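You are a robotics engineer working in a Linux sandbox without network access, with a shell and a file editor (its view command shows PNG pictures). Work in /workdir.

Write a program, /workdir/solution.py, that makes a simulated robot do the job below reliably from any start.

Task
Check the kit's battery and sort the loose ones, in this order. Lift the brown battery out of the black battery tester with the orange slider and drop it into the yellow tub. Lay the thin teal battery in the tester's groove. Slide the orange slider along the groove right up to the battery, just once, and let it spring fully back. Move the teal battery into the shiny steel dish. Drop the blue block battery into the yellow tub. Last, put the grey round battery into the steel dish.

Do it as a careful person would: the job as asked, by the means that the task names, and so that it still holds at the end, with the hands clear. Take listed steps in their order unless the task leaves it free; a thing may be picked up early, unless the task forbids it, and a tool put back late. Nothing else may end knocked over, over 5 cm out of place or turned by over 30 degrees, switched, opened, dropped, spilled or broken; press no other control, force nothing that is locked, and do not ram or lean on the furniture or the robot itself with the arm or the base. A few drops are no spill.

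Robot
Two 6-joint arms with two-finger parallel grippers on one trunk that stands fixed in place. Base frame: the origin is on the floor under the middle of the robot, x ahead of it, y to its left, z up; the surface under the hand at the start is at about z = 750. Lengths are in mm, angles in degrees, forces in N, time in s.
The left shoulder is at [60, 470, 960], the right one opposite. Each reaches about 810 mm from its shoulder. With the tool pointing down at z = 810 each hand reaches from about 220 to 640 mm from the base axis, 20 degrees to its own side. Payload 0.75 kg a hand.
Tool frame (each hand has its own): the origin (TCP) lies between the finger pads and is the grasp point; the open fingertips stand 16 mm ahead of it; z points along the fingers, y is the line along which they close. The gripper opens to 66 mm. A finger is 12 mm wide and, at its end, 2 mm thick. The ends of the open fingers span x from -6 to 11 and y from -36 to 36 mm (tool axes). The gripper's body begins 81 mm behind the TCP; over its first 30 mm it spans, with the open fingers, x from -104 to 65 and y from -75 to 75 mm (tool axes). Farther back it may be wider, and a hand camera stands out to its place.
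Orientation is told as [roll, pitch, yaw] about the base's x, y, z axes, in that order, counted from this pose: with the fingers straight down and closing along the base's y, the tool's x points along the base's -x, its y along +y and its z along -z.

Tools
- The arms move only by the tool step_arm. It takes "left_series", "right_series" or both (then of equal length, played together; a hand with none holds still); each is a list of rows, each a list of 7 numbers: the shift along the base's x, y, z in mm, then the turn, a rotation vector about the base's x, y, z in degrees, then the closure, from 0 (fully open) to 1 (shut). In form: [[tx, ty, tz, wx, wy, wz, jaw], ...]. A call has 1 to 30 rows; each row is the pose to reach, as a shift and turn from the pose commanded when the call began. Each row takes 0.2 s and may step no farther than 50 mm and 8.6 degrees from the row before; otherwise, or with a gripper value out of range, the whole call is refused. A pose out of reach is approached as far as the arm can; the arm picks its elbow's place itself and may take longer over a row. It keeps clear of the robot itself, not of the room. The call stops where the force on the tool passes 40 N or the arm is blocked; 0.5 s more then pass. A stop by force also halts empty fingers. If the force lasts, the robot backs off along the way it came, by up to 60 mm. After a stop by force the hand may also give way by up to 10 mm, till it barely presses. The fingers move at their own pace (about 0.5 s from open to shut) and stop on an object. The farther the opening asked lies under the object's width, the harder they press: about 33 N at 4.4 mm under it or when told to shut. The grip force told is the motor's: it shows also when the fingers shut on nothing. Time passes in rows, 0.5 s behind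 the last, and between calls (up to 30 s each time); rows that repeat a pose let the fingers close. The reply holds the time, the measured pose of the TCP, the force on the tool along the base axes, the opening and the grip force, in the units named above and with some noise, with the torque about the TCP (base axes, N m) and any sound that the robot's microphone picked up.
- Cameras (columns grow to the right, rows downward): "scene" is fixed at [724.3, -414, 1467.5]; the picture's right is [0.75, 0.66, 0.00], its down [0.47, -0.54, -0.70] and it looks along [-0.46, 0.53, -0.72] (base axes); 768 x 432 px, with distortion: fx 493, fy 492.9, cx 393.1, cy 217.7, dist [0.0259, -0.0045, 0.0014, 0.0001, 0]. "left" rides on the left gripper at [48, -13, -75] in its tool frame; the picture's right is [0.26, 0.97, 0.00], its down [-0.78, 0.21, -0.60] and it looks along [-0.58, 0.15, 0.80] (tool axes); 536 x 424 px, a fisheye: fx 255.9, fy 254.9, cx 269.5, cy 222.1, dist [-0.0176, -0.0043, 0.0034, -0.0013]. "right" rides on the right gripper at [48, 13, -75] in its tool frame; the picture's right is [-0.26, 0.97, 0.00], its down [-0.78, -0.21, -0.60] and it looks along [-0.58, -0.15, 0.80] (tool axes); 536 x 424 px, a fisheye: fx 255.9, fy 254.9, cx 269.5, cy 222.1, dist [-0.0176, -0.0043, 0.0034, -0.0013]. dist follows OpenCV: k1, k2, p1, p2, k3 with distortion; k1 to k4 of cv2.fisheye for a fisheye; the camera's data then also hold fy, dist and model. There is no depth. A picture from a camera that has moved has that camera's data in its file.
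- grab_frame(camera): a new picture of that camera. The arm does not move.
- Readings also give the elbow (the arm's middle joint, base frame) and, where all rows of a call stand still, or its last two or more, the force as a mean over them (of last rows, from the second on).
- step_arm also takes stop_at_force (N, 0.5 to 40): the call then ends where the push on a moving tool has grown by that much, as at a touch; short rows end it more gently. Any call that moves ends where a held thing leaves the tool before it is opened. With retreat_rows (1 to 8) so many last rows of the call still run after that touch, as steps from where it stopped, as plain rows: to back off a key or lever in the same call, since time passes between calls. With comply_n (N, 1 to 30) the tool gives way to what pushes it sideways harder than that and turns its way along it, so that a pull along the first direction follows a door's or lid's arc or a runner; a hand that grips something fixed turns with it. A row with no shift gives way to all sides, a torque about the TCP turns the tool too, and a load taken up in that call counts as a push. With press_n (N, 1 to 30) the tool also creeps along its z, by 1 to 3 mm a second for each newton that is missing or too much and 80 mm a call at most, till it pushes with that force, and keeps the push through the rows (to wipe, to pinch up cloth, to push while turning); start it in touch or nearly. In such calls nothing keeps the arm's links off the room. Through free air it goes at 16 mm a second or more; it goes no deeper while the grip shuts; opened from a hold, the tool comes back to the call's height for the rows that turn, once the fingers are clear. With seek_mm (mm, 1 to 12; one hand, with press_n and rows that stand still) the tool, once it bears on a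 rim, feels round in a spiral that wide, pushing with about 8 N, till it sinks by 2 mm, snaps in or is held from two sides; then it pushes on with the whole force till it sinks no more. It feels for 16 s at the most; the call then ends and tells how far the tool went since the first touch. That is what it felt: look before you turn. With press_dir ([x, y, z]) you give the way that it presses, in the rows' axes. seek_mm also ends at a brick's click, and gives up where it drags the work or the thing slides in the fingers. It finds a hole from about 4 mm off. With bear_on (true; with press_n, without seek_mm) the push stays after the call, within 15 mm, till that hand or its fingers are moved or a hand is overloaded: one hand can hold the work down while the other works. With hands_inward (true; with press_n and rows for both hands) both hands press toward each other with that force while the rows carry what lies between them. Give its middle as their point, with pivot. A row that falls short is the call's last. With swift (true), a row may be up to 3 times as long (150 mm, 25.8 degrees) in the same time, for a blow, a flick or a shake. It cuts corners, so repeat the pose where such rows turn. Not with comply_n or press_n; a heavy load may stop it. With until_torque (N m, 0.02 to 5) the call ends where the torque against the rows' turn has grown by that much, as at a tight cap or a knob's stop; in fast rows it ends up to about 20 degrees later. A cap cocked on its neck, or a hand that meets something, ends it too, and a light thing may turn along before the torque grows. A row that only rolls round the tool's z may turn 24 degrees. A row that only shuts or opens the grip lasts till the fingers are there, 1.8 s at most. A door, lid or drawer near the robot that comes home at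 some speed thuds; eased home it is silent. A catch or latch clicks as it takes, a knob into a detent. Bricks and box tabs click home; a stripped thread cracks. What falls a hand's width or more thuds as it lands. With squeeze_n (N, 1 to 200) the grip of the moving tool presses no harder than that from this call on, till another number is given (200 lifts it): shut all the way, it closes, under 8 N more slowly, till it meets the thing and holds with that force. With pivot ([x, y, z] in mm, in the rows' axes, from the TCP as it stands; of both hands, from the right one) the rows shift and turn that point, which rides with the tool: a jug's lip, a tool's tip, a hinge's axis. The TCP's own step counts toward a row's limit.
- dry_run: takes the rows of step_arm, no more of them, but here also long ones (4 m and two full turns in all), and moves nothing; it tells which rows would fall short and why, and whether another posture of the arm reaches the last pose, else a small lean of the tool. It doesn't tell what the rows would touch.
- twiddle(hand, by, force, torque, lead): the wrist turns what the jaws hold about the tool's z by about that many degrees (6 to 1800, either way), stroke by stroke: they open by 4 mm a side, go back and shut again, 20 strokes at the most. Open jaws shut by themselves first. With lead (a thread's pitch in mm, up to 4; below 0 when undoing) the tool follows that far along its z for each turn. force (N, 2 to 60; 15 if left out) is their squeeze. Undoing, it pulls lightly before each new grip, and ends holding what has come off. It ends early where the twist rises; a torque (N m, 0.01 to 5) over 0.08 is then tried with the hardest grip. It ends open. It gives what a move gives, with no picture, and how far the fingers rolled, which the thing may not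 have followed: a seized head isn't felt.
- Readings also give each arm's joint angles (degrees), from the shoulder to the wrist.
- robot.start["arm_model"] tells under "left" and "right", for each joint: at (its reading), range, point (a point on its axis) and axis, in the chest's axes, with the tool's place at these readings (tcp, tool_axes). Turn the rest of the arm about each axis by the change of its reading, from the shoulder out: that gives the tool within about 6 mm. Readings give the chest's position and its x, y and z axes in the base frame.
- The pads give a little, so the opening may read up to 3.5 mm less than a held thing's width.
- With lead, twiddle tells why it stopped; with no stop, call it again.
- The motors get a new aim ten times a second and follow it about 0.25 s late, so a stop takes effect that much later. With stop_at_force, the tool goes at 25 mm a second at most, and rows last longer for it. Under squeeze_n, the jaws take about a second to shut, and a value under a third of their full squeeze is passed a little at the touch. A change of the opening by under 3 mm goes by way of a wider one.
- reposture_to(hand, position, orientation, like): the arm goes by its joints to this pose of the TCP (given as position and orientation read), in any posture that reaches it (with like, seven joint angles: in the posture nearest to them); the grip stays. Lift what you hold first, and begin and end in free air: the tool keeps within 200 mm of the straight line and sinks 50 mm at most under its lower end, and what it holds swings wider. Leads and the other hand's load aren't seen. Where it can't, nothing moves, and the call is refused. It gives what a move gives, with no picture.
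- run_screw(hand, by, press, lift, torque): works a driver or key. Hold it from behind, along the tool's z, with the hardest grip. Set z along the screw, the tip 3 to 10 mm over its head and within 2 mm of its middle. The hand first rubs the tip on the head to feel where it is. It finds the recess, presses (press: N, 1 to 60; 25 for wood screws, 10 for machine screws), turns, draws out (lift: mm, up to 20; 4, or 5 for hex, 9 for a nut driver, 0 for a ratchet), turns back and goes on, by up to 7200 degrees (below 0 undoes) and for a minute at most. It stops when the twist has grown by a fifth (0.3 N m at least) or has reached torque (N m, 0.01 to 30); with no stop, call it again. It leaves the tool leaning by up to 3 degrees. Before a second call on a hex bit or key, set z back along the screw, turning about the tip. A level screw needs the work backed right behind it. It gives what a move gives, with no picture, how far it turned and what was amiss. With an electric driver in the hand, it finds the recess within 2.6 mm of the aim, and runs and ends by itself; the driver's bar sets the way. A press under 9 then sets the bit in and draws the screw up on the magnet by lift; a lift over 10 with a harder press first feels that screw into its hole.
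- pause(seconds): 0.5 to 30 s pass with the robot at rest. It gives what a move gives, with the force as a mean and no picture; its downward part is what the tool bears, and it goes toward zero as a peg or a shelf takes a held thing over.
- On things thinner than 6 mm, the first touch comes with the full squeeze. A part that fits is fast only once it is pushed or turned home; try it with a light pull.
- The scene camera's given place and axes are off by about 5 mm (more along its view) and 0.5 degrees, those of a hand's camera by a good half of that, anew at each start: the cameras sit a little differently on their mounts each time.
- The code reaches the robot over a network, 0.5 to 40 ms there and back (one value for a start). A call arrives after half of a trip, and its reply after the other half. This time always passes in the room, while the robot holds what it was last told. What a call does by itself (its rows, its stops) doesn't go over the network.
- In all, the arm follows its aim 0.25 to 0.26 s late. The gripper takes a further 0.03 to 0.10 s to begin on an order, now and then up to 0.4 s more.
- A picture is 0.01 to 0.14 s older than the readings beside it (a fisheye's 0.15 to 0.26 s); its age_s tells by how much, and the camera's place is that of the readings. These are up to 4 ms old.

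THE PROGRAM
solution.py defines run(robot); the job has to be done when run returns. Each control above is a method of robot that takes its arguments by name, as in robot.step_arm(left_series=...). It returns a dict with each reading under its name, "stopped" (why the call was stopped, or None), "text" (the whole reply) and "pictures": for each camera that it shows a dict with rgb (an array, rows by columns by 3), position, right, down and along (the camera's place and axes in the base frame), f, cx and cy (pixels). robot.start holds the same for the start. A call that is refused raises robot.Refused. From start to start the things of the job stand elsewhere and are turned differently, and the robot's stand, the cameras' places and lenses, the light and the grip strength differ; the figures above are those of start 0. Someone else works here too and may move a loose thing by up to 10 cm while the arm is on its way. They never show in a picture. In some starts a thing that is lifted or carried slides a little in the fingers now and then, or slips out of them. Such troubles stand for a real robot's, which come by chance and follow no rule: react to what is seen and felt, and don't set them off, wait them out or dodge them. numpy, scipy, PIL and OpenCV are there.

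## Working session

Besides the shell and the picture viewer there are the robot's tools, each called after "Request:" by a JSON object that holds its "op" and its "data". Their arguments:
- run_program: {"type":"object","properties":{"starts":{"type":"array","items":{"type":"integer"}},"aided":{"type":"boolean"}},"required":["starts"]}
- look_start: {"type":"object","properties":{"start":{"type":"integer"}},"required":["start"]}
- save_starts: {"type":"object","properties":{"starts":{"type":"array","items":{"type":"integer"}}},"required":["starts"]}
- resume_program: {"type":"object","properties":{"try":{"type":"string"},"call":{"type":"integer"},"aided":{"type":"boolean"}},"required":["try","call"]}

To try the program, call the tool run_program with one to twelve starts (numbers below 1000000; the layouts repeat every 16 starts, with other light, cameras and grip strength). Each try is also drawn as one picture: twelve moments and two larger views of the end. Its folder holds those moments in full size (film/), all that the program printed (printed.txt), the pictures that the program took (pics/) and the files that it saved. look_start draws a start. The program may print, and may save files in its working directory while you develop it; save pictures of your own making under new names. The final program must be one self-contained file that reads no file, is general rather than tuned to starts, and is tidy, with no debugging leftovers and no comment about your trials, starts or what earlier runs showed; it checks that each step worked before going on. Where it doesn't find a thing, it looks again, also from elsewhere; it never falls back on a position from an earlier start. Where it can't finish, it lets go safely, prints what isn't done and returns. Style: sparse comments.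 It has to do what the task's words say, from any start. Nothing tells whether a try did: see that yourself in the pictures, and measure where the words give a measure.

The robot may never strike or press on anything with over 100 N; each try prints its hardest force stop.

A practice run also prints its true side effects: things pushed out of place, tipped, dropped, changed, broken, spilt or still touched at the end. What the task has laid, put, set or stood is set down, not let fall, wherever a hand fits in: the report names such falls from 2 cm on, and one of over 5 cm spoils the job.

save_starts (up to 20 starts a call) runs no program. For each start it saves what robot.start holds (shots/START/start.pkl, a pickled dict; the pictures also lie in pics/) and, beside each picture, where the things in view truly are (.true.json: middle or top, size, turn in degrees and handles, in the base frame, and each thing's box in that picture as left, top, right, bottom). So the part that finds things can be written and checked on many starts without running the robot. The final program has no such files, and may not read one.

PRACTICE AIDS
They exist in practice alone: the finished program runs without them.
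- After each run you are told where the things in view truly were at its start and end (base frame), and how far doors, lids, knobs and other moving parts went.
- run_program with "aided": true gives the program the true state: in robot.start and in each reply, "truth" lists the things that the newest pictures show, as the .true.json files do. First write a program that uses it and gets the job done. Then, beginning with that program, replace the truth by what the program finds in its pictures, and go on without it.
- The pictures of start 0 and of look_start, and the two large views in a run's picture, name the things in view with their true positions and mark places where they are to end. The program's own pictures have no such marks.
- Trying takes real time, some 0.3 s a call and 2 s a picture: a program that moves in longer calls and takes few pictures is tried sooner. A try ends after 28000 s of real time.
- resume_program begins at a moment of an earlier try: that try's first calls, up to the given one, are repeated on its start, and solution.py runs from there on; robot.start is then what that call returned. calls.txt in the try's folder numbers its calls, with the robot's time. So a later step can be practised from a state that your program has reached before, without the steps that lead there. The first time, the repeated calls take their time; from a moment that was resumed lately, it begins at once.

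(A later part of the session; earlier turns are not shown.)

```bash
cd /workdir; cat src/f_job.py; cat dev/build.sh; cat dev/ed.py; cat dev/vw.py; cat dev/veval.py
```

```text
# --------------------------------------------------------------------- job

class Job(Bench):
    def __init__(self, robot):
        super().__init__()
        self.robot = robot
        self.arms = [Arm(robot, side) for side in ('right', 'left')]

    def park(self, arm):
        rest = arm.stance(arm.shoulder + (240, 0, 70))
        if arm.distance_to(rest) > 40:
            arm.travel(rest, 30)

    def use(self, arm):
        for other in self.arms:
            if other is not arm:
                self.park(other)
        self.arm = arm

    def look_from(self, pose):
        self.arm.travel(pose)
        if not self.arm.load:
            self.arm.grip(Fingers.widest)
        self.view = self.arm.look()

    def look_at(self, point, *how):
        vantage = self.arm.vantage(point, *how)
        if vantage is not None:
            self.look_from(vantage)
        return vantage is not None

    def hints(self, name, picture):
        view, tried = View(picture, camera_pose(picture)), []
        hints = [hint for shape in SHAPES[name] for hint in view.candidates(shape, np.mean(WORK_AREA, 1), 490)]
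        for hint in sorted(hints, key=by_score, reverse=True):
            if len(tried) < 3 and hint.score > 0.12 and all(gap(hint.pose, pose) > 70 for pose in tried):
                tried.append(hint.pose)
                yield hint.place

    def likely_places(self, name):
        """Where the thing was, then what the fixed camera suggests, then all over the bench."""
        if name in self.things:
            yield self.things[name].place
        else:
            yield from itertools.islice(self.hints(name, self.robot.start['pictures']['scene']), 1)
        for arm in self.arms:
            self.park(arm)
        yield from self.hints(name, self.robot.grab_frame(camera='scene')['pictures']['scene'])
        for y, x in itertools.product((70, -70, 210, -210, 350, -350, 470), (420, 560, 280)):
            yield np.array([x, y, BENCH])

    def search(self, name, arm=None):
        """Looks from place to place till the thing is seen, and once more if part of it is hidden."""
        for place in self.likely_places(name):
            self.use(arm or min(self.arms, key=lambda other: np.linalg.norm(place - other.shoulder)
                                - 150 * (other is self.arm)))
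            for again in (False, True):
                if not (self.look_at(place, 110, 10 * again) and self.spot(name, place, 130)):
                    break
                if again or self.view.shows(self.things[name]) > 0.9:
                    return True
                place = self.things[name].place
        return False

    def find(self, name, arm=None):
        if not self.search(name, arm):
            raise Trouble(f'the {name} cannot be found')

    def calibrate(self, arm):
        """Learns the camera's mount from the fingers, and the joints' offsets from views of the tester."""
        for _ in range(3):
            self.find('tester', arm)
            known, sights, mounts = self.things['tester'].pose, [], []
            for lean, side, turn in ((30, 0, 0), (5, -15, -35), (5, 15, 35), (0, 0, 0)):
                if not self.look_at(self.things['tester'].place, 90, lean, side, turn):
                    continue
                mounts.append(arm.sight_fingers(self.view))
                if self.spot('tester', self.things['tester'].place, 60):
                    fit = self.view.refine(TESTER, self.things['tester'].pose, (10, 10, 12, 5, 5, 6), (9, 6, 4, 2, 2))
                    if fit.score > 0.8:
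                        sights.append((arm.angles, inverse(self.view.pose) @ fit.pose))
            places = [mount[:3, 3] for score, mount in mounts if score > 0.8]
            if places and len(sights) >= 3:
                arm.mount[:3, 3] = np.median(places, 0)
                self.things['tester'].pose = arm.fit_offsets(sights, known)
                if arm.calibrated:
                    return
        raise Trouble(f'the {arm.side} hand cannot be calibrated')

    def hover(self, name, plan):
        """Brings a hand over the pose that the plan gives, till a look from there bears the plan out."""
        arm, pose = plan()
        for _ in range(8):
            self.use(arm)
            self.look_from(arm.high_above(pose))
            if name in SHAPES and not self.update(name):
                self.find(name)
            for other in list(self.things):
                if other != name and gap(self.things[other].pose, pose) < 110 and self.view.shows(self.things[other]) > 0.6:
                    self.update(other)
            arm, pose = plan()
            if arm is self.arm and arm.distance_to(arm.high_above(pose)) < 40:
                arm.travel(arm.high_above(pose))
                return pose
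        raise Trouble(f'the hand does not come to rest over the {name}')

    def close_in(self, name, pose):
        """Sinks to just above a pose that goes with a thing, and corrects it by a last look."""
        arm = self.arm

        def held():
            return arm.load.pose if arm.load else np.eye(4)

        relative = inverse(self.things[name].pose) @ pose @ held()
        for _ in range(3):
            arm.aim(arm.above(pose, 55))
            arm.aim(arm.above(pose, 32), 8)
            self.view = arm.look()
            if not self.track(name):
                break
            pose = self.things[name].pose @ relative @ inverse(held())
            if gap(pose, arm.pose) < (10 if name == 'tub' else 4):
                return pose
        arm.rise()
        return None

    def plan_pick(self, name, goals):
        """The arm and grasp that also serve for putting the thing down."""
        thing = self.things[name]
        options = [(grasp[0] + 1.5 * (arm is not self.arm), arm, grasp[1]) for arm in self.arms
                   for grasp in self.grasps(arm, name, (0, -10, 10, -20, 20, -28, 28)) if np.isfinite(grasp[0])]
        cost, *plan = cheapest(options, lambda arm, pose: self.plan_put(arm, name, in_hand(pose, thing), goals)[0])
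        if not plan:
            raise Trouble(f'no hand can take the {name}')
        return plan

    def pick(self, name, goals):
        pose = self.hover(name, lambda: self.plan_pick(name, goals))
        arm, shape = self.arm, self.things[name].shape
        in_groove = self.holds('tester', name)
        arm.grip(approach_gap(shape, in_groove))
        pose = self.close_in(name, pose)
        if pose is None:
            return False
        if shape.rest > 10:
            arm.aim(pose, 6)
        landed = arm.distance_to(pose) < 8 if shape.rest > 10 else arm.touch_down(pose) < 5
        if landed:
            arm.grip(0)
        if landed and -4 < arm.opening - shape.size[1] < 2.5:
            arm.load = in_hand(pose, self.things.pop(name))
        else:
            self.failed.append(pose)
            arm.grip(release_gap(shape, in_groove))
        arm.rise()
        return arm.load is not None

    def put(self, name, goals):
        """Takes the load to the best of the goals and lets go there."""
        arm = self.arm

        def plan():
            cost, *found = self.set_down(arm, name, arm.load, goal)
            if not found:
                raise Trouble(f'there is no room for the {name}')
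            return arm, found[0]

        for _ in range(5):
            self.view = arm.look()
            cost, goal, *_ = *self.plan_put(arm, name, arm.load, goals), 'bench'
            pose = self.hover(goal, plan)
            if goal in HOLDERS:
                pose = self.close_in(goal, pose)
            if pose is None:
                continue
            if goal == 'tub':
                arm.aim(pose, 8)
            if arm.distance_to(pose) < 14 if goal == 'tub' else arm.touch_down(pose) < 7:
                break
            self.failed.append(pose)
            arm.rise()
        else:
            raise Trouble(f'the {name} cannot be set down')
        load, arm.load = arm.load, None
        self.things[name] = Thing(load.shape, level(arm.pose @ load.pose))
        arm.grip(release_gap(load.shape, goal == 'tester'))

    def has_arrived(self, name, target):
        """Looks where a thing that has left the hand has come to rest."""
        self.arm.rise()
        self.look_from(self.arm.pose)
        left_at = self.things[name]
        if gap(left_at.pose, self.things[target].pose) < 110 and not self.update(target):
            self.find(target)
        over_tub = target == 'tub' and self.things['tub'].covers(left_at.place, 12)
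        if self.spot(name, left_at.place, 130) or not over_tub and self.search(name):
            return self.holds(target, name)
        if target != 'tub' or gap(left_at.pose, self.things['tub'].pose) > 100:
            raise Trouble(f'the {name} cannot be found')
        del self.things[name]
        return True

    def bring(self, name, target):
        """Takes a thing to its target; where one hand does not reach both ends, by way of the bench."""
        if name not in self.things:
            self.find(name)
        detour = 6
        for _ in range(10):
            goals = [(0, target), (detour, 'relay')]
            try:
                if not self.pick(name, goals):
                    continue
                self.put(name, goals)
                detour += 10
            except Slipped:
                self.things[name] = Thing(SHAPES[name][0], frame(np.r_[self.arm.pose[:2, 3], BENCH]))
            except Trouble:
                if self.arm.load:
                    self.put(name, [(0, 'bench')])
                raise
            if self.has_arrived(name, target):
                return
        raise Trouble(f'the {name} does not get to the {target}')

    def prepare(self):
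        for arm in self.arms:
            self.calibrate(arm)
        brown = SHAPES['brown battery'][0]
        self.things['brown battery'] = Thing(brown, self.things['tester'].pose @ shift(z=brown.rest))
        for name in ('block battery', 'dish', 'tub'):
            self.find(name)

    def plan_push(self):
        """The arm, and the pose in which its fingers take the slider by its sides."""
        knob, options = self.things['tester'].pose @ shift(*TESTER.knob.mean(0)), []
        for arm, turn, lean in itertools.product(self.arms, (0, 180), range(-20, 21, 10)):
            poses = [knob @ shift(x=x) @ spin(y=lean) @ spin(z=turn) @ FINGERS_DOWN @ shift(*-Fingers.tip)
                     for x in (0, 25)]
            options.append((max(map(arm.effort, poses)) + 1.5 * (arm is not self.arm), arm, poses[0]))
        cost, *plan = cheapest(options, lambda arm, pose: self.hand_crowding(pose, 30, BENCH, 'tester'))
        if not plan:
            raise Trouble('no hand can take the slider')
        return plan

    def take_slider(self):
        for _ in range(4):
            pose = self.hover('tester', self.plan_push)
            self.arm.grip(30)
            pose = self.close_in('tester', pose)
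            if pose is not None:
                self.arm.aim(self.arm.above(pose, 14), 6)
                self.arm.aim(pose, 4)
                if self.arm.distance_to(pose) < 5:
                    self.arm.grip(0)
                    if 12 < self.arm.opening < 18:
                        return
                    self.arm.grip(30)
                self.arm.rise()
        raise Trouble('the slider cannot be taken')

    def hand_on_tester(self):
        """How far along the groove the hand stands."""
        self.view = self.arm.look()
        self.track('tester')
        return self.things['tester'].local(self.arm.pose[:3, 3])[0]

    def slider_offset(self):
        """How far the slider stands from its rest."""
        rest = self.things['tester'].pose @ shift(*TESTER.knob.mean(0))
        guess = self.view.match(KNOB, rest[:3, 3], 14, [heading(rest)])
        return (inverse(rest) @ guess.pose)[0, 3]

    def push_slider(self):
        """One stroke, bearing down so that the loose tester stays put; then the spring takes over."""
        self.take_slider()
        arm, start, travel = self.arm, self.hand_on_tester(), 0.0
        for newtons in (9, 13, 17):
            arm.stroke((TESTER.travel + 8 - travel) * self.things['tester'].pose[:3, 0], newtons)
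            travel = self.hand_on_tester() - start
            if travel > TESTER.travel - 2:
                break
        arm.grip(30)
        arm.rise()
        self.look_from(arm.pose)
        if travel < TESTER.travel - 4:
            raise Trouble('the slider does not reach the battery')
        if not self.update('tester'):
            self.find('tester')
        if self.slider_offset() > 4:
            raise Trouble('the slider has not sprung back')

    def withdraw(self):
        for arm in self.arms:
            self.park(arm)


def run(robot):
    job = Job(robot)
    steps = [
        ('find the tester, the tub and the dish', job.prepare),
        ('drop the brown battery into the tub', lambda: job.bring('brown battery', 'tub')),
        ('lay the teal battery in the groove', lambda: job.bring('teal battery', 'tester')),
        ('push the slider up to the battery', job.push_slider),
        ('move the teal battery into the dish', lambda: job.bring('teal battery', 'dish')),
        ('drop the block battery into the tub', lambda: job.bring('block battery', 'tub')),
        ('put the grey battery into the dish', lambda: job.bring('grey battery', 'dish')),
    ]
    try:
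        while steps:
            steps[0][1]()
            steps.pop(0)
    except (Trouble, robot.Refused) as reason:
        print(f'Stopped: {reason}. Not done: ' + '; '.join(text for text, _ in steps) + '.')
    job.withdraw()
#!/bin/sh
cd /workdir
cat src/*.py > solution.py
[ "$1" = final ] || cat dev/harness.py >> solution.py
python3 -c "import ast;ast.parse(open('solution.py').read())" && wc -l solution.py
def sub(p,a,b):
    p='/workdir/'+p;s=open(p).read();assert s.count(a)==1,(p,a,s.count(a));open(p,'w').write(s.replace(a,b))
def between(p,a,b,new):
    p='/workdir/'+p;s=open(p).read();i=s.index(a);j=s.index(b,i) if b else len(s);open(p,'w').write(s[:i]+new+s[j:])
A,B,C,D,E,F,H='src/a_geometry.py','src/b_shapes.py','src/c_vision.py','src/d_arm.py','src/e_bench.py','src/f_job.py','dev/harness.py'
"""python3 dev/vw.py RUN n1,n2,.. [colour] : logged views with the believed things drawn"""
from load import *
L=log(sys.argv[1]); ims=[]
for n in map(int,sys.argv[2].split(',')):
    e=min(L['views'],key=lambda e:abs(e['n']-n)); v=view(e); im=bgr(v)
    for k,(i,p) in e['things'].items():
        if np.linalg.norm(p[:3,3]-v.pose[:3,3])<300:
            try: draw(im,v,S.SHAPES[k][i],p)
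            except ValueError: pass
    if e['load']: draw(im,v,S.SHAPES[{'blue':'block'}.get(e['load'][0],e['load'][0])+' battery'][0],e['tool']@e['load'][1],(0,0,255))
    ims.append(label(im,e['n']))
    if len(sys.argv)>3: ims.append(np.uint8(255*v.colour(sys.argv[3])*v.seen+60*(1-v.seen)))
sheet(ims,min(len(ims),3 if len(sys.argv)<4 else 4))
"""python3 dev/veval.py NAME [runs glob] : spot/track on logged views against truth"""
from load import *
import sys,time,itertools
np.set_printoptions(precision=1,suppress=True,linewidth=200)
TN={'spent battery tub':'tub','steel parts dish':'dish','block battery':'block battery','rechargeable battery':'grey battery','tester groove':'tester'}
def true_things(e,state):
    for x in e['truth'] or []:
        p=np.array(x.get('centre',x.get('top',(0,0,0))),float); k=TN.get(x['name'])
        if x['name'].endswith('-a battery'):
            if 'tub' in state and np.abs(state['tub'].local(p)[:2]).max()<45: continue
            k='brown battery' if x['name'].startswith('double') else 'teal battery'
        if k is None: continue
        shape=S.SHAPES[k][0]
        if k=='block battery':
            if p[2]<770: shape=S.SHAPES[k][1 if p[2]<761 else 2]
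            else: p[2]-=1
        state[k]=S.Thing(shape,S.frame(p,(0,0,x['yaw']+180*(k=='tester')))); state[k].n=e['n']
    return state
def cases(name,pattern):
    for r in sorted(set(sum((glob.glob('/workdir/runs/'+p) for p in pattern.split(',')),[]))):
        try: L=pickle.load(open(r+'/log.pkl','rb'))
        except FileNotFoundError: continue
        state={}
        for e in L['views']:
            true_things(e,state)
            t=state.get(name)
            if t is None or t.n!=e['n'] or t.place[2]>790 or not e['calibrated']: continue
            if name!="tub" and 'tub' in state and np.abs(state['tub'].local(t.place)[:2]).max()<45: continue
            if e['load'] and e['load'][0]==getattr(t.shape,'colour',0): continue
            c=S.apply(S.inverse(e['pose']),t.place); ang=np.degrees(np.arccos(c[2]/np.linalg.norm(c)))
            if np.linalg.norm(c)<290 and ang<40: yield r.split('/')[-1].replace('_start','s'),e,dict(state),np.linalg.norm(c),ang
def visible(v,t,e):
    seen=v.seen.copy()
    if e['load']:
        sh=S.SHAPES[{'blue':'block'}.get(e['load'][0],e['load'][0])+' battery'][0]; seen[v.cover(S.apply(e['tool']@e['load'][1],sh.body),3)]=0
    pts=S.apply(t.pose,np.vstack([x[1] for x in t.shape.edges(t.local(v.pose[:3,3]))]))
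    return S.pick_out(seen,v.project(pts)[None]).mean()
def bench(v,state,name):
    b=S.Bench(); b.view=v; b.things={k:S.Thing(t.shape,t.pose.copy()) for k,t in state.items() if k!=name}; return b
def err(t,true):
    d=true.local(t.place); return np.r_[d,S.wrap(S.heading(t.pose)-S.heading(true.pose),true.shape.period)]
if __name__=='__main__':
    name=NAMES[sys.argv[1]]; rng=np.random.default_rng(0); ims=[]; E=[]; show=int(sys.argv[3]) if len(sys.argv)>3 else 20
    for r,e,state,dist,ang in cases(name,sys.argv[2]):
        v=view(e); true=state[name]
        if visible(v,true,e)<float(__import__('os').environ.get('VIS',0.8)): continue
        b=bench(v,state,name); t0=time.time()
        ok=b.spot(name,true.place+np.r_[rng.uniform(-50,50,2),0],130); t0=time.time()-t0
        s=b.things.get(name); es=err(s,true) if ok else np.full(4,99.)
        b.things[name]=S.Thing(true.shape,true.pose@S.frame(np.r_[rng.uniform(-4,4,2),0],(0,0,rng.uniform(-4,4))))
        ok2=b.track(name); et=err(b.things[name],true) if ok2 else np.full(4,99.)
        bad=lambda x: np.hypot(*x[:2])>4.5 or abs(x[3])>5
        E.append(np.r_[es,et,s.score if ok else 0,t0])
        if bad(es) or bad(et) or show<0:
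            if len(ims)<abs(show):
                print(len(ims),r,e['n'],'d%.0f a%.0f'%(dist,ang),'spot',es,'%.2f'%E[-1][8],'track',et)
                size=int(max(true.shape.size)*255/dist*1.8); k=300/size
                im,o=crop(v,true.place,size,k); im=cv2.resize(im,(300,300))
                if ok: draw(im,v,s.shape,s.pose,(0,255,0),k,o)
                if ok2: draw(im,v,true.shape,b.things[name].pose,(0,0,255),k,o)
                ims.append(label(im,len(ims)))
    E=np.array(E); 
    for lab,X in (('spot',E[:,:4]),('track',E[:,4:8])):
        good=np.abs(X).max(1)<20; print(lab,'n',len(X),'miss',(X[:,0]==99).sum(),'wrong',((~good)&(X[:,0]!=99)).sum(),'mean',X[good].mean(0),'sd',X[good].std(0),'max',np.abs(X[good]).max(0))
    print('scores',np.percentile(E[E[:,8]>0,8],[0,5,25,50]).round(2).tolist(),'time',E[:,9].mean().round(2))
    if ims: sheet(ims,5,'/tmp/%s.png'%sys.argv[1])
```

```bash
cd /workdir; cat dev/harness.py; cat dev/load.py; cat dev/brief.py; python3 dev/vw.py 018_start10 113,123,173,177 steel; ls runs
```

```text
# ==== development harness
import pickle as _pk, time as _tm, traceback as _tb
np.set_printoptions(precision=1, suppress=True, linewidth=200)
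_L = dict(views=[], moves=[], n=0, t=0.0, truth={}, depth=0)
_SHORT = {'tester groove': 'tester', 'spent battery tub': 'tub', 'steel parts dish': 'dish', 'block battery': 'block battery',
          'rechargeable battery': 'grey battery', 'tester slider': 'slider'}
_F = open('trace.txt', 'w') if __name__ != '__main__' else None
def _say(*a): print('%6.1f #%-3d' % (_L['t'], _L['n']) + ' ' * _L['depth'], *a, file=_F, flush=True)
def _fmt(x):
    if isinstance(x, np.ndarray) and x.shape == (4, 4): return '<%s %s>' % (x[:3, 3], Rotation.from_matrix((x @ FINGERS_DOWN if x[2, 2] < 0 else x)[:3, :3]).as_euler('zyx', degrees=True).round())
    if isinstance(x, Arm): return x.side
    if isinstance(x, Thing): return _fmt(x.pose) + '%.2f' % x.score
    if isinstance(x, (list, tuple)): return '(' + ' '.join(map(_fmt, x)) + ')'
    if isinstance(x, float): return '%.2f' % x
    return '' if callable(x) else str(x)
def _trace(cls, name, enter=False, after=None):
    f = getattr(cls, name, None)
    if f is None: return
    def g(self, *a, **k):
        if enter: _say('>', name, *map(_fmt, a)); _L['depth'] += 1
        t0 = _tm.process_time()
        try: r = f(self, *a, **k)
        finally: _L['depth'] -= enter
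        _say('<' if enter else ' ', name, *(() if enter else map(_fmt, a[:1])), '=', _fmt(r), after(self, a, r) if after else '', '' if enter else '[%.1fs]' % (_tm.process_time() - t0))
        return r
    setattr(cls, name, g)
def _thing(self, a, r):
    t = self.things.get(a[0])
    if not r or t is None: return ''
    c = [x for x in _L['truth'].get('list', []) if 'centre' in x or 'top' in x]
    c = [x for x in c if _SHORT.get(x['name'], 'cell') == (a[0] if a[0] in _SHORT.values() else 'cell') and (a[0] in _SHORT.values() or x['name'].endswith('-a battery'))]
    if not c: return _fmt(t)
    x = min(c, key=lambda x: np.linalg.norm(np.array(x.get('centre', x.get('top'))) - t.place))
    return _fmt(t) + ' err %s %.0f' % (t.place - x.get('centre', x.get('top')), wrap(heading(t.pose) - x['yaw'], 90))
for _n in ('calibrate', 'search', 'pick', 'put', 'bring', 'push_slider', 'has_arrived', 'withdraw'): _trace(Job, _n, True)
for _n in ('spot', 'track', 'spot_in_dish'): _trace(Job, _n, after=_thing)
for _n in ('plan_pick', 'plan_push', 'hover', 'close_in', 'slider_offset', 'hand_on_tester'): _trace(Job, _n)
_sl = Arm.sight_load
def _sl2(self, v):
    p = self.load.pose.copy(); _sl(self, v)
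    if np.abs(p - self.load.pose).max() > 0: _say('  SLID', (inverse(p) @ self.load.pose)[0, 3])
Arm.sight_load = _sl2
_trace(Arm, 'touch_down', after=lambda s, a, r: str(difference(s.pose, a[0])))
_grip = Arm.grip
def _grip2(self, o):
    _grip(self, o)
    if o == 0: _say('  shut', self.opening)
Arm.grip = _grip2
_fo = Arm.fit_offsets
def _fo2(self, sights, guess):
    r = _fo(self, sights, guess)
    d = np.array([difference(self.forward(q + self.offsets) @ self.mount @ s, r) for q, s in sights])
    _say('offsets', self.calibrated, self.offsets, 'mount', self.mount[:3, 3], 'res', np.abs(d).max(0), _fmt(r)); return r
Arm.fit_offsets = _fo2
_look = Arm.look
def _look2(self):
    v = _look(self); p = dict(v.lens); p['rgb'] = cv2.imencode('.png', p['rgb'])[1]
    _L['views'].append(dict(n=_L['n'], lens=p, pose=v.pose, tool=self.pose, side=self.side, opening=self.opening, angles=self.angles, calibrated=self.calibrated,
                            load=self.load and (self.load.shape.colour, self.load.pose), truth=_L['truth'].get('list'),
                            things={k: (SHAPES[k].index(t.shape), t.pose) for k, t in _L['job'].things.items()}))
    return v
Arm.look = _look2
_follow = Arm.follow
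def _follow2(self, path, pressing=False):
    a0, want = self.angles, path[-1]
    _follow(self, path, pressing)
    _L['moves'].append((_L['n'], self.side, a0, want - self.offsets, self.angles, self.lead, difference(self.pose, self.forward(want)), len(path), _L['force']))
Arm.follow = _follow2
_init = Job.__init__
def _init2(self, robot): _init(self, robot); _L['job'] = self
Job.__init__ = _init2
class _Robot:
    def __init__(self, r): self.r, self.start, self.Refused = r, r.start, r.Refused
    def __getattr__(self, name):
        def call(**k):
            r = getattr(self.r, name)(**k); _L['n'] += 1; _L['t'] = r.get('time_s', _L['t'])
            if name == 'grab_frame': _L['truth']['list'] = r.get('truth') or []
            if name == 'step_arm': _L['force'] = r[[x for x in k if x.endswith('_series')][0][:-7] + '_ft_force']
            if r.get('stopped'): _say('STOPPED', r['stopped'], _L['force'])
            for line in r['text'].splitlines():
                if name != 'grab_frame' and not line.startswith(('time_s', 'left', 'right', 'chest', 'stop')): _say('TEXT', line[:200])
            return r
        return call
_run = run
def run(robot):
    try: _run(_Robot(robot))
    except Exception: _tb.print_exc(file=__import__('sys').stdout)
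    _say('end'); _pk.dump({k: _L[k] for k in ('views', 'moves')}, open('log.pkl', 'wb'))
import glob,sys,types
sys.path.insert(0,'/workdir/dev')
S=types.ModuleType('S')
for f in sorted(glob.glob('/workdir/src/*.py')): exec(compile(open(f).read(),f,'exec'),S.__dict__)
from common import np,cv2,pickle,json,truth,start,zoom,plot,Rot
NAMES={'tester':'tester','tub':'tub','dish':'dish','teal':'teal battery','grey':'grey battery','block':'block battery','brown':'brown battery'}
def log(run):
    return pickle.load(open(glob.glob(f'/workdir/runs/{run}*/log.pkl')[0],'rb'))
def view(e):
    p=dict(e['lens']);p['rgb']=cv2.imdecode(p['rgb'],1);v=S.View(p,e['pose'])
    for b in S.Fingers(e['opening']).bodies: v.hide(S.apply(e['tool'],b),3 if e['calibrated'] else 10)
    return v
def bgr(v): return v.lens['rgb'][:,:,::-1].copy()
def draw(im,v,shape,pose,c=(0,255,0),k=1,o=(0,0)):
    eye=S.apply(S.inverse(pose),v.pose[:3,3])
    for _,pts,_,_ in shape.edges(eye):
        for u in (v.project(S.apply(pose,pts))-o+.5)*k: cv2.circle(im,(int(u[0]),int(u[1])),int(k>1.5),c,-1)
def crop(v,point,size=160,k=2.,im=None):
    u=v.project(np.array(point,float)[None])[0];o=np.int32(u-size/2)
    src=bgr(v) if im is None else im
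    M=np.float32([[k,0,-o[0]*k+(k-1)/2],[0,k,-o[1]*k+(k-1)/2]])
    return cv2.warpAffine(src,M,(int(size*k),)*2,flags=cv2.INTER_CUBIC),o
def sheet(ims,cols=4,path='/tmp/a.png'):
    ims=[i if i.ndim==3 else cv2.cvtColor(i,cv2.COLOR_GRAY2BGR) for i in ims]
    while len(ims)%cols: ims.append(ims[0]*0)
    cv2.imwrite(path,np.vstack([np.hstack(ims[i:i+cols]) for i in range(0,len(ims),cols)]))
def label(im,t): cv2.putText(im,str(t),(3,14),0,.45,(0,0,255),1,cv2.LINE_AA);return im
import sys,glob,re
for r in sorted(sum((glob.glob('/workdir/runs/'+p) for p in sys.argv[1].split(',')),[])):
    print('==',r.split('/')[-1])
    for l in open(r+'/trace.txt'):
        l=l.rstrip(); show=False
        if re.search(r'STOPPED|TEXT(?! heard: click)|SLID|close_in .* = None|offsets False|< (pick|search) = False',l): show=True
        if re.search(r'(track|spot) .* = False',l) and not re.search('spot (brown|block)',l): show=True
        m=re.search(r'err \[ *(\S+) +(\S+) +(\S+) *\] (\S+)',l)
        if m and 'tester' not in l and (max(abs(float(m[1])),abs(float(m[2])))>10 or abs(float(m[4]))>8): show=True
        m=re.search(r'touch_down .* = (\S+)',l)
        if m and abs(float(m[1]))>3: show=True
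        m=re.search(r'slider_offset = (\S+)',l)
        if m and abs(float(m[1]))>2: show=True
        if show: print(re.sub(r' +',' ',l)[:150])
002_start0
003_start0
003_start2
003_start5
006_start0
007_start0
007_start30
007_start46
008_start30
008_start46
009_start0
009_start46
010_start46
011_start1
011_start2
011_start3
012_start4
012_start5
012_start6
012_start8
013_start5
014_start0
014_start1
015_start0
015_start2
015_start3
015_start4
015_start5
015_start6
016_start3
017_start4
018_start10
018_start11
018_start12
018_start3
018_start7
018_start9
```

View /tmp/a.png

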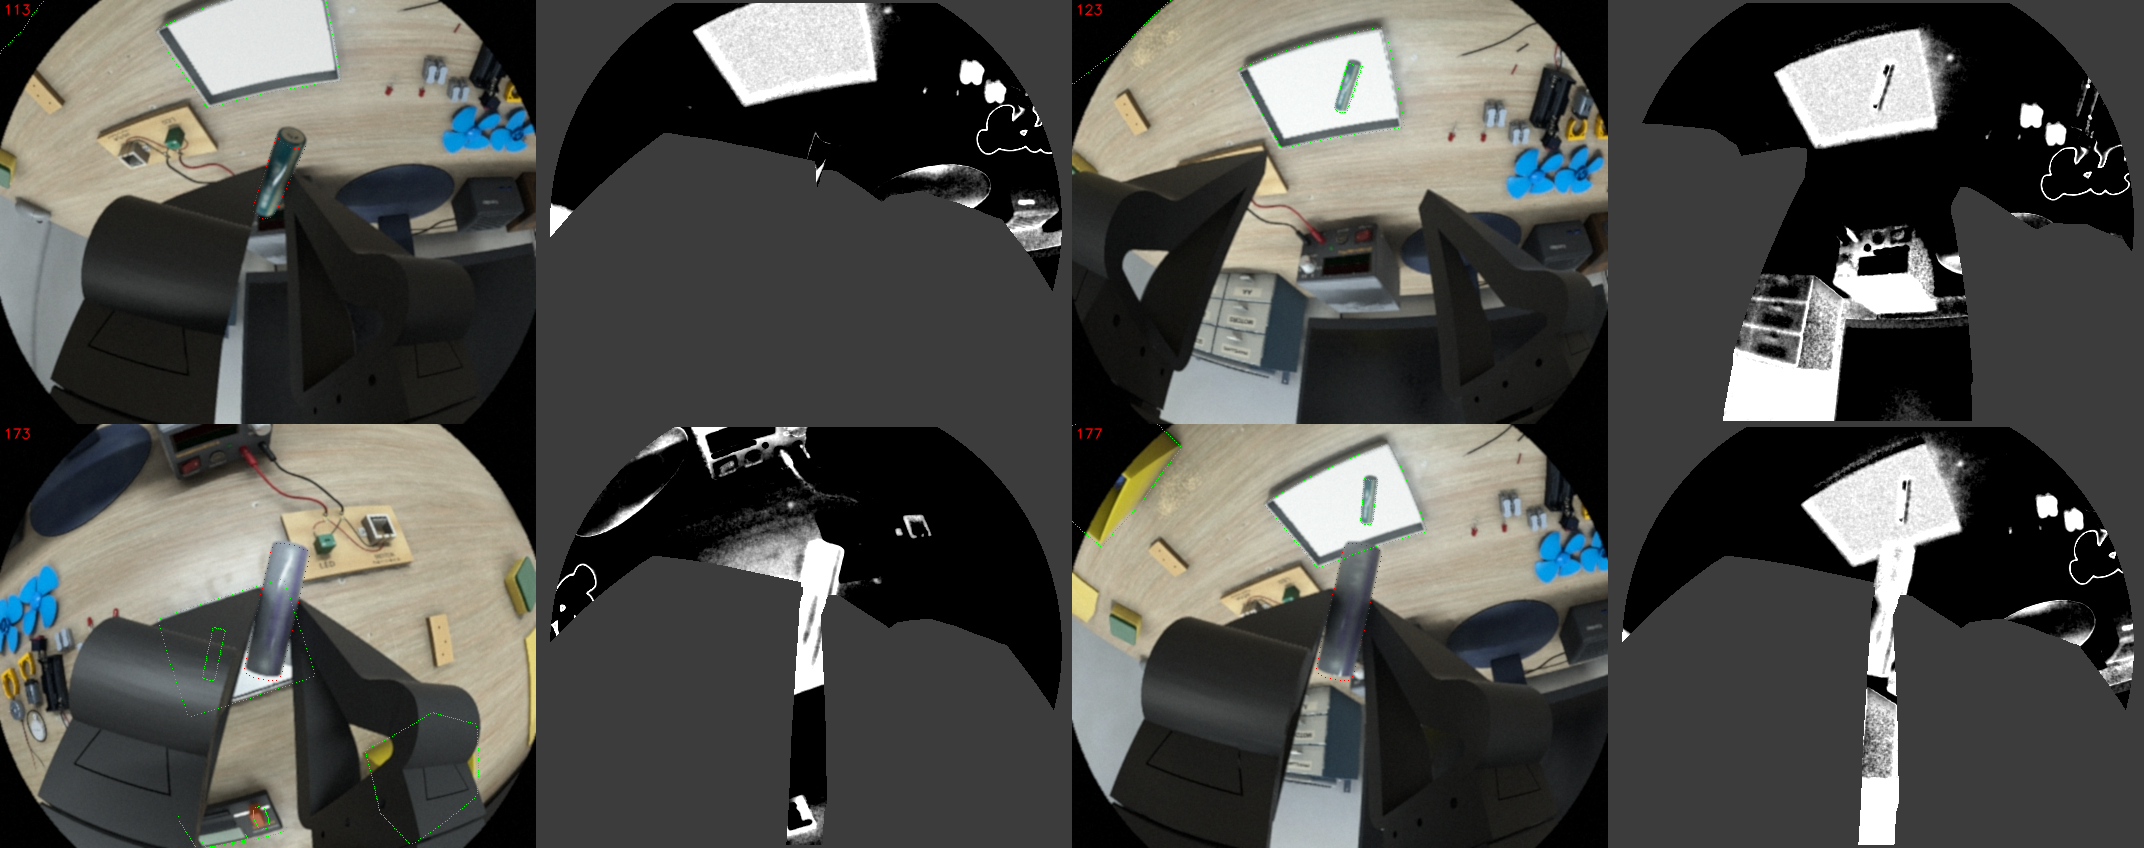

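```bash
cd /workdir; sed -n '/bring teal battery dish/,$p' runs/018_start10/trace.txt | cut -c1-190 | head -120
```

```text
 168.4 #99  > bring teal battery dish
 168.4 #99   > pick teal battery ((0 dish) (6 relay))
 168.4 #99      plan_pick teal battery = (left <[375.5  67.8 787.2] [-92.   1. -20.]>)  [2.0s]
 172.9 #101     track tester = True <[375.3  65.4 764.1] [89.  0. -0.]>0.94 err [-3.7  0.4  0.1] -1 [0.1s]
 172.9 #101     track tester = True <[375.3  65.5 764.1] [89.  0. -0.]>0.94 err [-3.7  0.5  0.1] -1 [0.1s]
 172.9 #101     track teal battery = True <[375.7  72.  769.4] [89.  0. -0.]>0.62 err [-3.3  1.   0.4] -1 [0.1s]
 172.9 #101     track tester = True <[375.3  65.5 764.2] [89.  0. -0.]>0.94 err [-3.7  0.5  0.2] -1 [0.1s]
 172.9 #101     plan_pick teal battery = (left <[375.8  75.9 787.7] [-91.   0. -20.]>)  [1.7s]
 172.9 #101     hover teal battery = <[375.8  75.9 787.7] [-91.   0. -20.]>  [4.0s]
 179.4 #105     track tester = True <[374.6  64.7 763.7] [88.  0. -0.]>0.99 err [-4.4 -0.3 -0.3] -2 [0.1s]
 179.4 #105     track teal battery = True <[375.   70.2 769. ] [88.  0. -0.]>0.56 err [-4.  -0.8 -0. ] -2 [0.1s]
 179.4 #105     close_in teal battery = <[375.2  74.  787.2] [-92.   1. -20.]>  [0.2s]
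 183.0 #107     touch_down <[375.2  74.  787.2] [-92.   1. -20.]> = 1.42 [ 0.9 -0.9  1.4 -0.2  0.2  0. ] [0.0s]
 184.4 #108     shut 8.8
 188.2 #110  < pick = True  
 188.2 #110  > put teal battery ((0 dish) (6 relay))
 192.7 #113     track dish = False  [0.0s]
 192.7 #113     spot dish = True <[522.4  -1.2 756.9] [88.  0. -0.]>0.39 err [-4.6 -0.2 -1.1] -1 [0.5s]
 192.7 #113     hover dish = <[519.9  20.9 773.9] [-34. -17. -11.]>  [1.1s]
 196.8 #116     track dish = True <[522.9  -1.8 757.4] [88.  0. -0.]>0.78 err [-4.1 -0.8 -0.6] -1 [0.0s]
 196.8 #116     close_in dish = <[520.3  20.3 774.5] [-34. -17. -11.]>  [0.2s]
 200.5 #118     touch_down <[520.3  20.3 774.5] [-34. -17. -11.]> = 1.86 [ 1.7 -2.1  1.9 -0.4 -0.2  0.1] [0.0s]
 201.8 #119  < put = None  
 201.8 #119  > has_arrived teal battery dish
 207.3 #123     track dish = False  [0.1s]
 207.3 #123     spot dish = True <[523.5  -3.9 757.7] [88.  0. -0.]>0.31 err [-5.5 -0.9 -0.3] -1 [0.6s]
 207.3 #123     track dish = False  [0.0s]
 207.3 #123     spot_in_dish teal battery = False  [0.0s]
 207.3 #123     spot teal battery = False  [0.5s]
 207.3 #123   > search teal battery
 210.0 #125      track dish = True <[523.6  -3.7 758.1] [88.  0. -0.]>0.56 err [-5.4 -0.7  0.1] -1 [0.0s]
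 210.0 #125      spot_in_dish teal battery = True <[525.   15.5 756.9] [148.   0.  -0.]>0.71 err [-4.  -1.5 -0.1] -1 [1.0s]
 210.0 #125      spot teal battery = True <[525.   15.5 756.9] [148.   0.  -0.]>0.71 err [-4.  -1.5 -0.1] -1 [1.5s]
 210.0 #125   < search = True  
 210.0 #125  < has_arrived = True  
 210.0 #125 < bring = None  
 210.0 #125 > bring block battery tub
 210.0 #125  > pick block battery ((0 tub) (6 relay))
 210.0 #125     plan_pick block battery = (left <[289.4 174.4 775.5] [-20.   9.   3.]>)  [0.2s]
 215.6 #128     track block battery = True <[284.8 176.  770.4] [166.   0.  -0.]>0.83 err [-3.2  1.  -3.6] 5 [0.1s]
 215.6 #128     plan_pick block battery = (left <[288.8 175.  778.8] [-14.  10.   2.]>)  [0.3s]
 215.6 #128     hover block battery = <[288.8 175.  778.8] [-14.  10.   2.]>  [0.6s]
 220.4 #132     track block battery = True <[288.3 178.4 766.5] [160.   0.  -0.]>0.77 err [ 0.3  3.4 -7.5] -1 [0.1s]
 223.1 #135     track block battery = True <[287.2 176.9 768.4] [161.   0.  -0.]>0.89 err [-0.8  1.9 -5.6] -0 [0.1s]
 223.1 #135     close_in block battery = <[291.1 175.5 776.8] [-20.   9.   3.]>  [0.2s]
 226.2 #137     shut 16.6
 230.3 #139  < pick = True  
 230.3 #139  > put block battery ((0 tub) (6 relay))
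 233.9 #142     track tub = True <[ 340.3 -130.   784.8] [-1.  0. -0.]>1.00 err [-4.7  0.  -0.2] -1 [0.1s]
 235.2 #143     hover tub = <[ 339.3 -127.9  823.9] [-68. -12. -28.]>  [0.2s]
 237.6 #146     track tub = True <[ 341.2 -130.3  784. ] [-1.  0. -0.]>0.99 err [-3.8 -0.3 -1. ] -1 [0.1s]
 237.6 #146     close_in tub = <[ 340.2 -128.2  823. ] [-68. -12. -28.]>  [0.1s]
 240.7 #148  < put = None  
 240.7 #148  > has_arrived block battery tub
 245.3 #152     track tub = True <[ 340.3 -128.9  785.1] [-1.  0. -0.]>1.00 err [-4.7  0.1  0.1] -1 [0.1s]
 245.3 #152     spot block battery = False  [4.2s]
 245.3 #152  < has_arrived = True  
 245.3 #152 < bring = None  
 245.3 #152 > bring grey battery dish
 245.3 #152  > search grey battery None
 255.9 #155     spot grey battery = True <[337.4 313.6 757.2] [10.  0. -0.]>0.48 err [-3.6  0.6  0.2] -1 [0.5s]
 255.9 #155  < search = True  
 255.9 #155  > pick grey battery ((0 dish) (6 relay))
 255.9 #155     plan_pick grey battery = (left <[344.7 314.8 765.6] [11. 28. -5.]>)  [4.4s]
 263.4 #157     track grey battery = True <[337.5 313.1 757.2] [10.  0. -0.]>0.51 err [-3.5  0.1  0.2] -0 [0.1s]
 263.4 #157     plan_pick grey battery = (left <[344.8 314.4 765.6] [12. 27. -6.]>)  [3.7s]
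 263.4 #157     hover grey battery = <[344.8 314.4 765.6] [12. 27. -6.]>  [8.2s]
 271.7 #161     track grey battery = True <[337.4 313.8 757.2] [10.  0. -0.]>0.47 err [-3.6  0.8  0.2] -0 [0.1s]
 271.7 #161     close_in grey battery = <[344.7 315.2 765.6] [12. 27. -6.]>  [0.1s]
 277.1 #165     touch_down <[344.7 315.2 765.6] [12. 27. -6.]> = -0.02 [ 1.5  0.2 -0.   0.1  0.  -0.2] [0.0s]
 278.4 #166     shut 13.0
 282.4 #168  < pick = True  
 282.4 #168  > put grey battery ((0 dish) (6 relay))
 295.0 #173     track dish = False  [0.0s]
 295.0 #173     spot dish = False  [0.2s]
 295.0 #173   > search dish None
 304.1 #176      spot dish = True <[523.6  -3.4 757.7] [88.  0. -0.]>0.28 err [-5.4 -0.4 -0.3] -1 [0.6s]
 304.1 #177      spot dish = True <[523.1  -3.4 757.9] [88.  0. -0.]>0.29 err [-5.9 -0.4 -0.1] -1 [0.6s]
 304.1 #177   < search = True  
 304.1 #177     track dish = False  [0.0s]
 304.1 #177     spot dish = True <[523.1  -0.6 758. ] [88.  0. -0.]>0.27 err [-5.9  2.4  0. ] -1 [0.6s]
 304.1 #177     track teal battery = False  [0.0s]
 304.1 #177     track dish = False  [0.0s]
 304.1 #177     spot_in_dish teal battery = False  [0.0s]
 304.1 #177     spot teal battery = False  [0.5s]
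 315.9 #180     track dish = False  [0.0s]
 315.9 #180     spot dish = False  [0.3s]
 315.9 #180   > search dish None
 325.1 #183      spot dish = True <[523.6  -4.2 757.6] [88.  0. -0.]>0.32 err [-5.4 -1.2 -0.4] -1 [0.6s]
 325.1 #184      spot dish = True <[523.3  -4.  757.9] [88.  0. -0.]>0.34 err [-5.7 -1.  -0.1] -1 [0.6s]
 325.1 #184   < search = True  
 325.1 #184     track dish = False  [0.0s]
 325.1 #184     spot dish = True <[523.2  -3.9 757.9] [88.  0. -0.]>0.34 err [-5.8 -0.9 -0.1] -1 [0.6s]
 325.1 #184     track teal battery = False  [0.0s]
 325.1 #184     track dish = False  [0.0s]
 325.1 #184     spot_in_dish teal battery = False  [0.0s]
 325.1 #184     spot teal battery = False  [0.5s]
 336.7 #187     track dish = False  [0.0s]
 336.7 #187     spot dish = False  [0.3s]
 336.7 #187   > search dish None
 346.0 #190      spot dish = True <[523.9  -1.4 757.9] [88.  0. -0.]>0.28 err [-5.1  1.6 -0.1] -1 [0.6s]
 346.0 #191      spot dish = True <[523.6  -3.7 757.4] [88.  0. -0.]>0.31 err [-5.4 -0.7 -0.6] -1 [0.4s]
 346.0 #191   < search = True  
 346.0 #191     track dish = False  [0.0s]
 346.0 #191     spot dish = True <[523.5  -3.6 757.3] [88.  0. -0.]>0.32 err [-5.5 -0.6 -0.7] -1 [0.5s]
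 346.0 #191     track teal battery = False  [0.0s]
 346.0 #191     track dish = False  [0.0s]
 346.0 #191     spot_in_dish teal battery = False  [0.0s]
 346.0 #191     spot teal battery = False  [0.4s]
 357.3 #194     track dish = False  [0.0s]
 357.3 #194     spot dish = False  [0.2s]
 357.3 #194   > search dish None
 365.6 #197      spot dish = True <[523.6  -1.7 758.3] [88.  0. -0.]>0.31 err [-5.4  1.3  0.3] -1 [0.6s]
 365.6 #198      spot dish = True <[523.3  -3.7 757.9] [88.  0. -0.]>0.33 err [-5.7 -0.7 -0.1] -1 [0.5s]
 365.6 #198   < search = True  
 365.6 #198     track dish = False  [0.0s]
 365.6 #198     spot dish = True <[523.3  -3.7 757.9] [88.  0. -0.]>0.33 err [-5.7 -0.7 -0.1] -1 [0.6s]
 365.6 #198     track teal battery = False  [0.0s]
 365.6 #198     track dish = False  [0.0s]
 365.6 #198     spot_in_dish teal battery = False  [0.0s]
```

```bash
cd /workdir; VIS=0.45 python3 dev/veval.py dish '014*,015*,018*' 20
```

```text
0 014s0 28 d198 a27 spot [ 5.4 -0.3  0.8 -0.3] 0.78 track [ 5.4 -0.3  0.8 -0.4]
1 014s1 71 d266 a22 spot [ 2.6  6.3  3.1 -0.3] 0.56 track [ 2.4  6.   2.8 -0.4]
2 014s1 99 d281 a11 spot [ 0.9  5.3  1.  -0.2] 0.86 track [ 0.9  5.3  1.  -0.2]
3 014s1 122 d234 a25 spot [2.8 3.6 0.6 0.1] 0.72 track [2.8 3.5 0.6 0.1]
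4 014s1 124 d269 a19 spot [ 2.2  4.4 -0.3 -0.8] 0.80 track [ 2.1  4.4 -0.3 -0.8]
5 015s0 28 d199 a27 spot [ 6.  -0.6  0.8 -0.5] 0.78 track [ 6.  -0.6  0.8 -0.5]
6 015s0 32 d271 a9 spot [-4.5  1.2  0.1  2.5] 0.76 track [-4.6  1.2  0.2  2.5]
7 015s0 196 d123 a18 spot [-2.   0.1 -3.7  1.9] 0.68 track [-5.  -0.1 -0.3  1.8]
8 015s2 25 d202 a25 spot [-2.8 -1.  -3.8  0.4] 0.31 track [99. 99. 99. 99.]
9 015s2 94 d256 a20 spot [-2.4 -1.6 -2.3  0.4] 0.32 track [99. 99. 99. 99.]
10 015s2 106 d269 a20 spot [99. 99. 99. 99.] 0.00 track [-1.5 -1.  -0.4 -0.1]
11 015s4 27 d210 a29 spot [-2.5 -8.5 -2.7  0.5] 0.57 track [-2.5 -8.5 -2.7  0.5]
12 015s4 71 d268 a30 spot [-0.7 -7.3 -2.2  0.7] 0.54 track [-0.6 -7.2 -2.1  0.7]
13 015s4 81 d251 a27 spot [-1.3 -6.2 -0.8  0.2] 0.73 track [-1.3 -6.2 -0.8  0.2]
14 015s4 83 d245 a30 spot [-1.9 -8.  -3.8  0.6] 0.67 track [-1.9 -8.  -3.8  0.6]
15 015s4 87 d196 a25 spot [ 11.7 -19.1  -0.1 -89.6] 0.43 track [-0.6 -6.4  0.5  0.4]
16 015s4 98 d245 a24 spot [-1.8 -7.7 -3.6  1. ] 0.70 track [-1.8 -7.6 -3.4  1. ]
17 015s4 118 d125 a26 spot [99. 99. 99. 99.] 0.00 track [ 3.   0.5 -1.8  0.2]
18 015s4 193 d211 a31 spot [99. 99. 99. 99.] 0.00 track [99. 99. 99. 99.]
19 015s4 196 d133 a16 spot [99. 99. 99. 99.] 0.00 track [-0.4  0.9 -0.1  0.1]
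spot n 186 miss 10 wrong 4 mean [ 0.9 -1.6 -1.   0. ] sd [2.8 3.5 2.1 1.2] max [13.7  8.8  7.8  8. ]
track n 186 miss 27 wrong 0 mean [ 0.9 -1.2 -0.9  0.1] sd [2.9 3.3 2.1 1. ] max [13.7  8.8  7.6  2.5]
scores [0.25, 0.27, 0.44, 0.58] time 0.41
```

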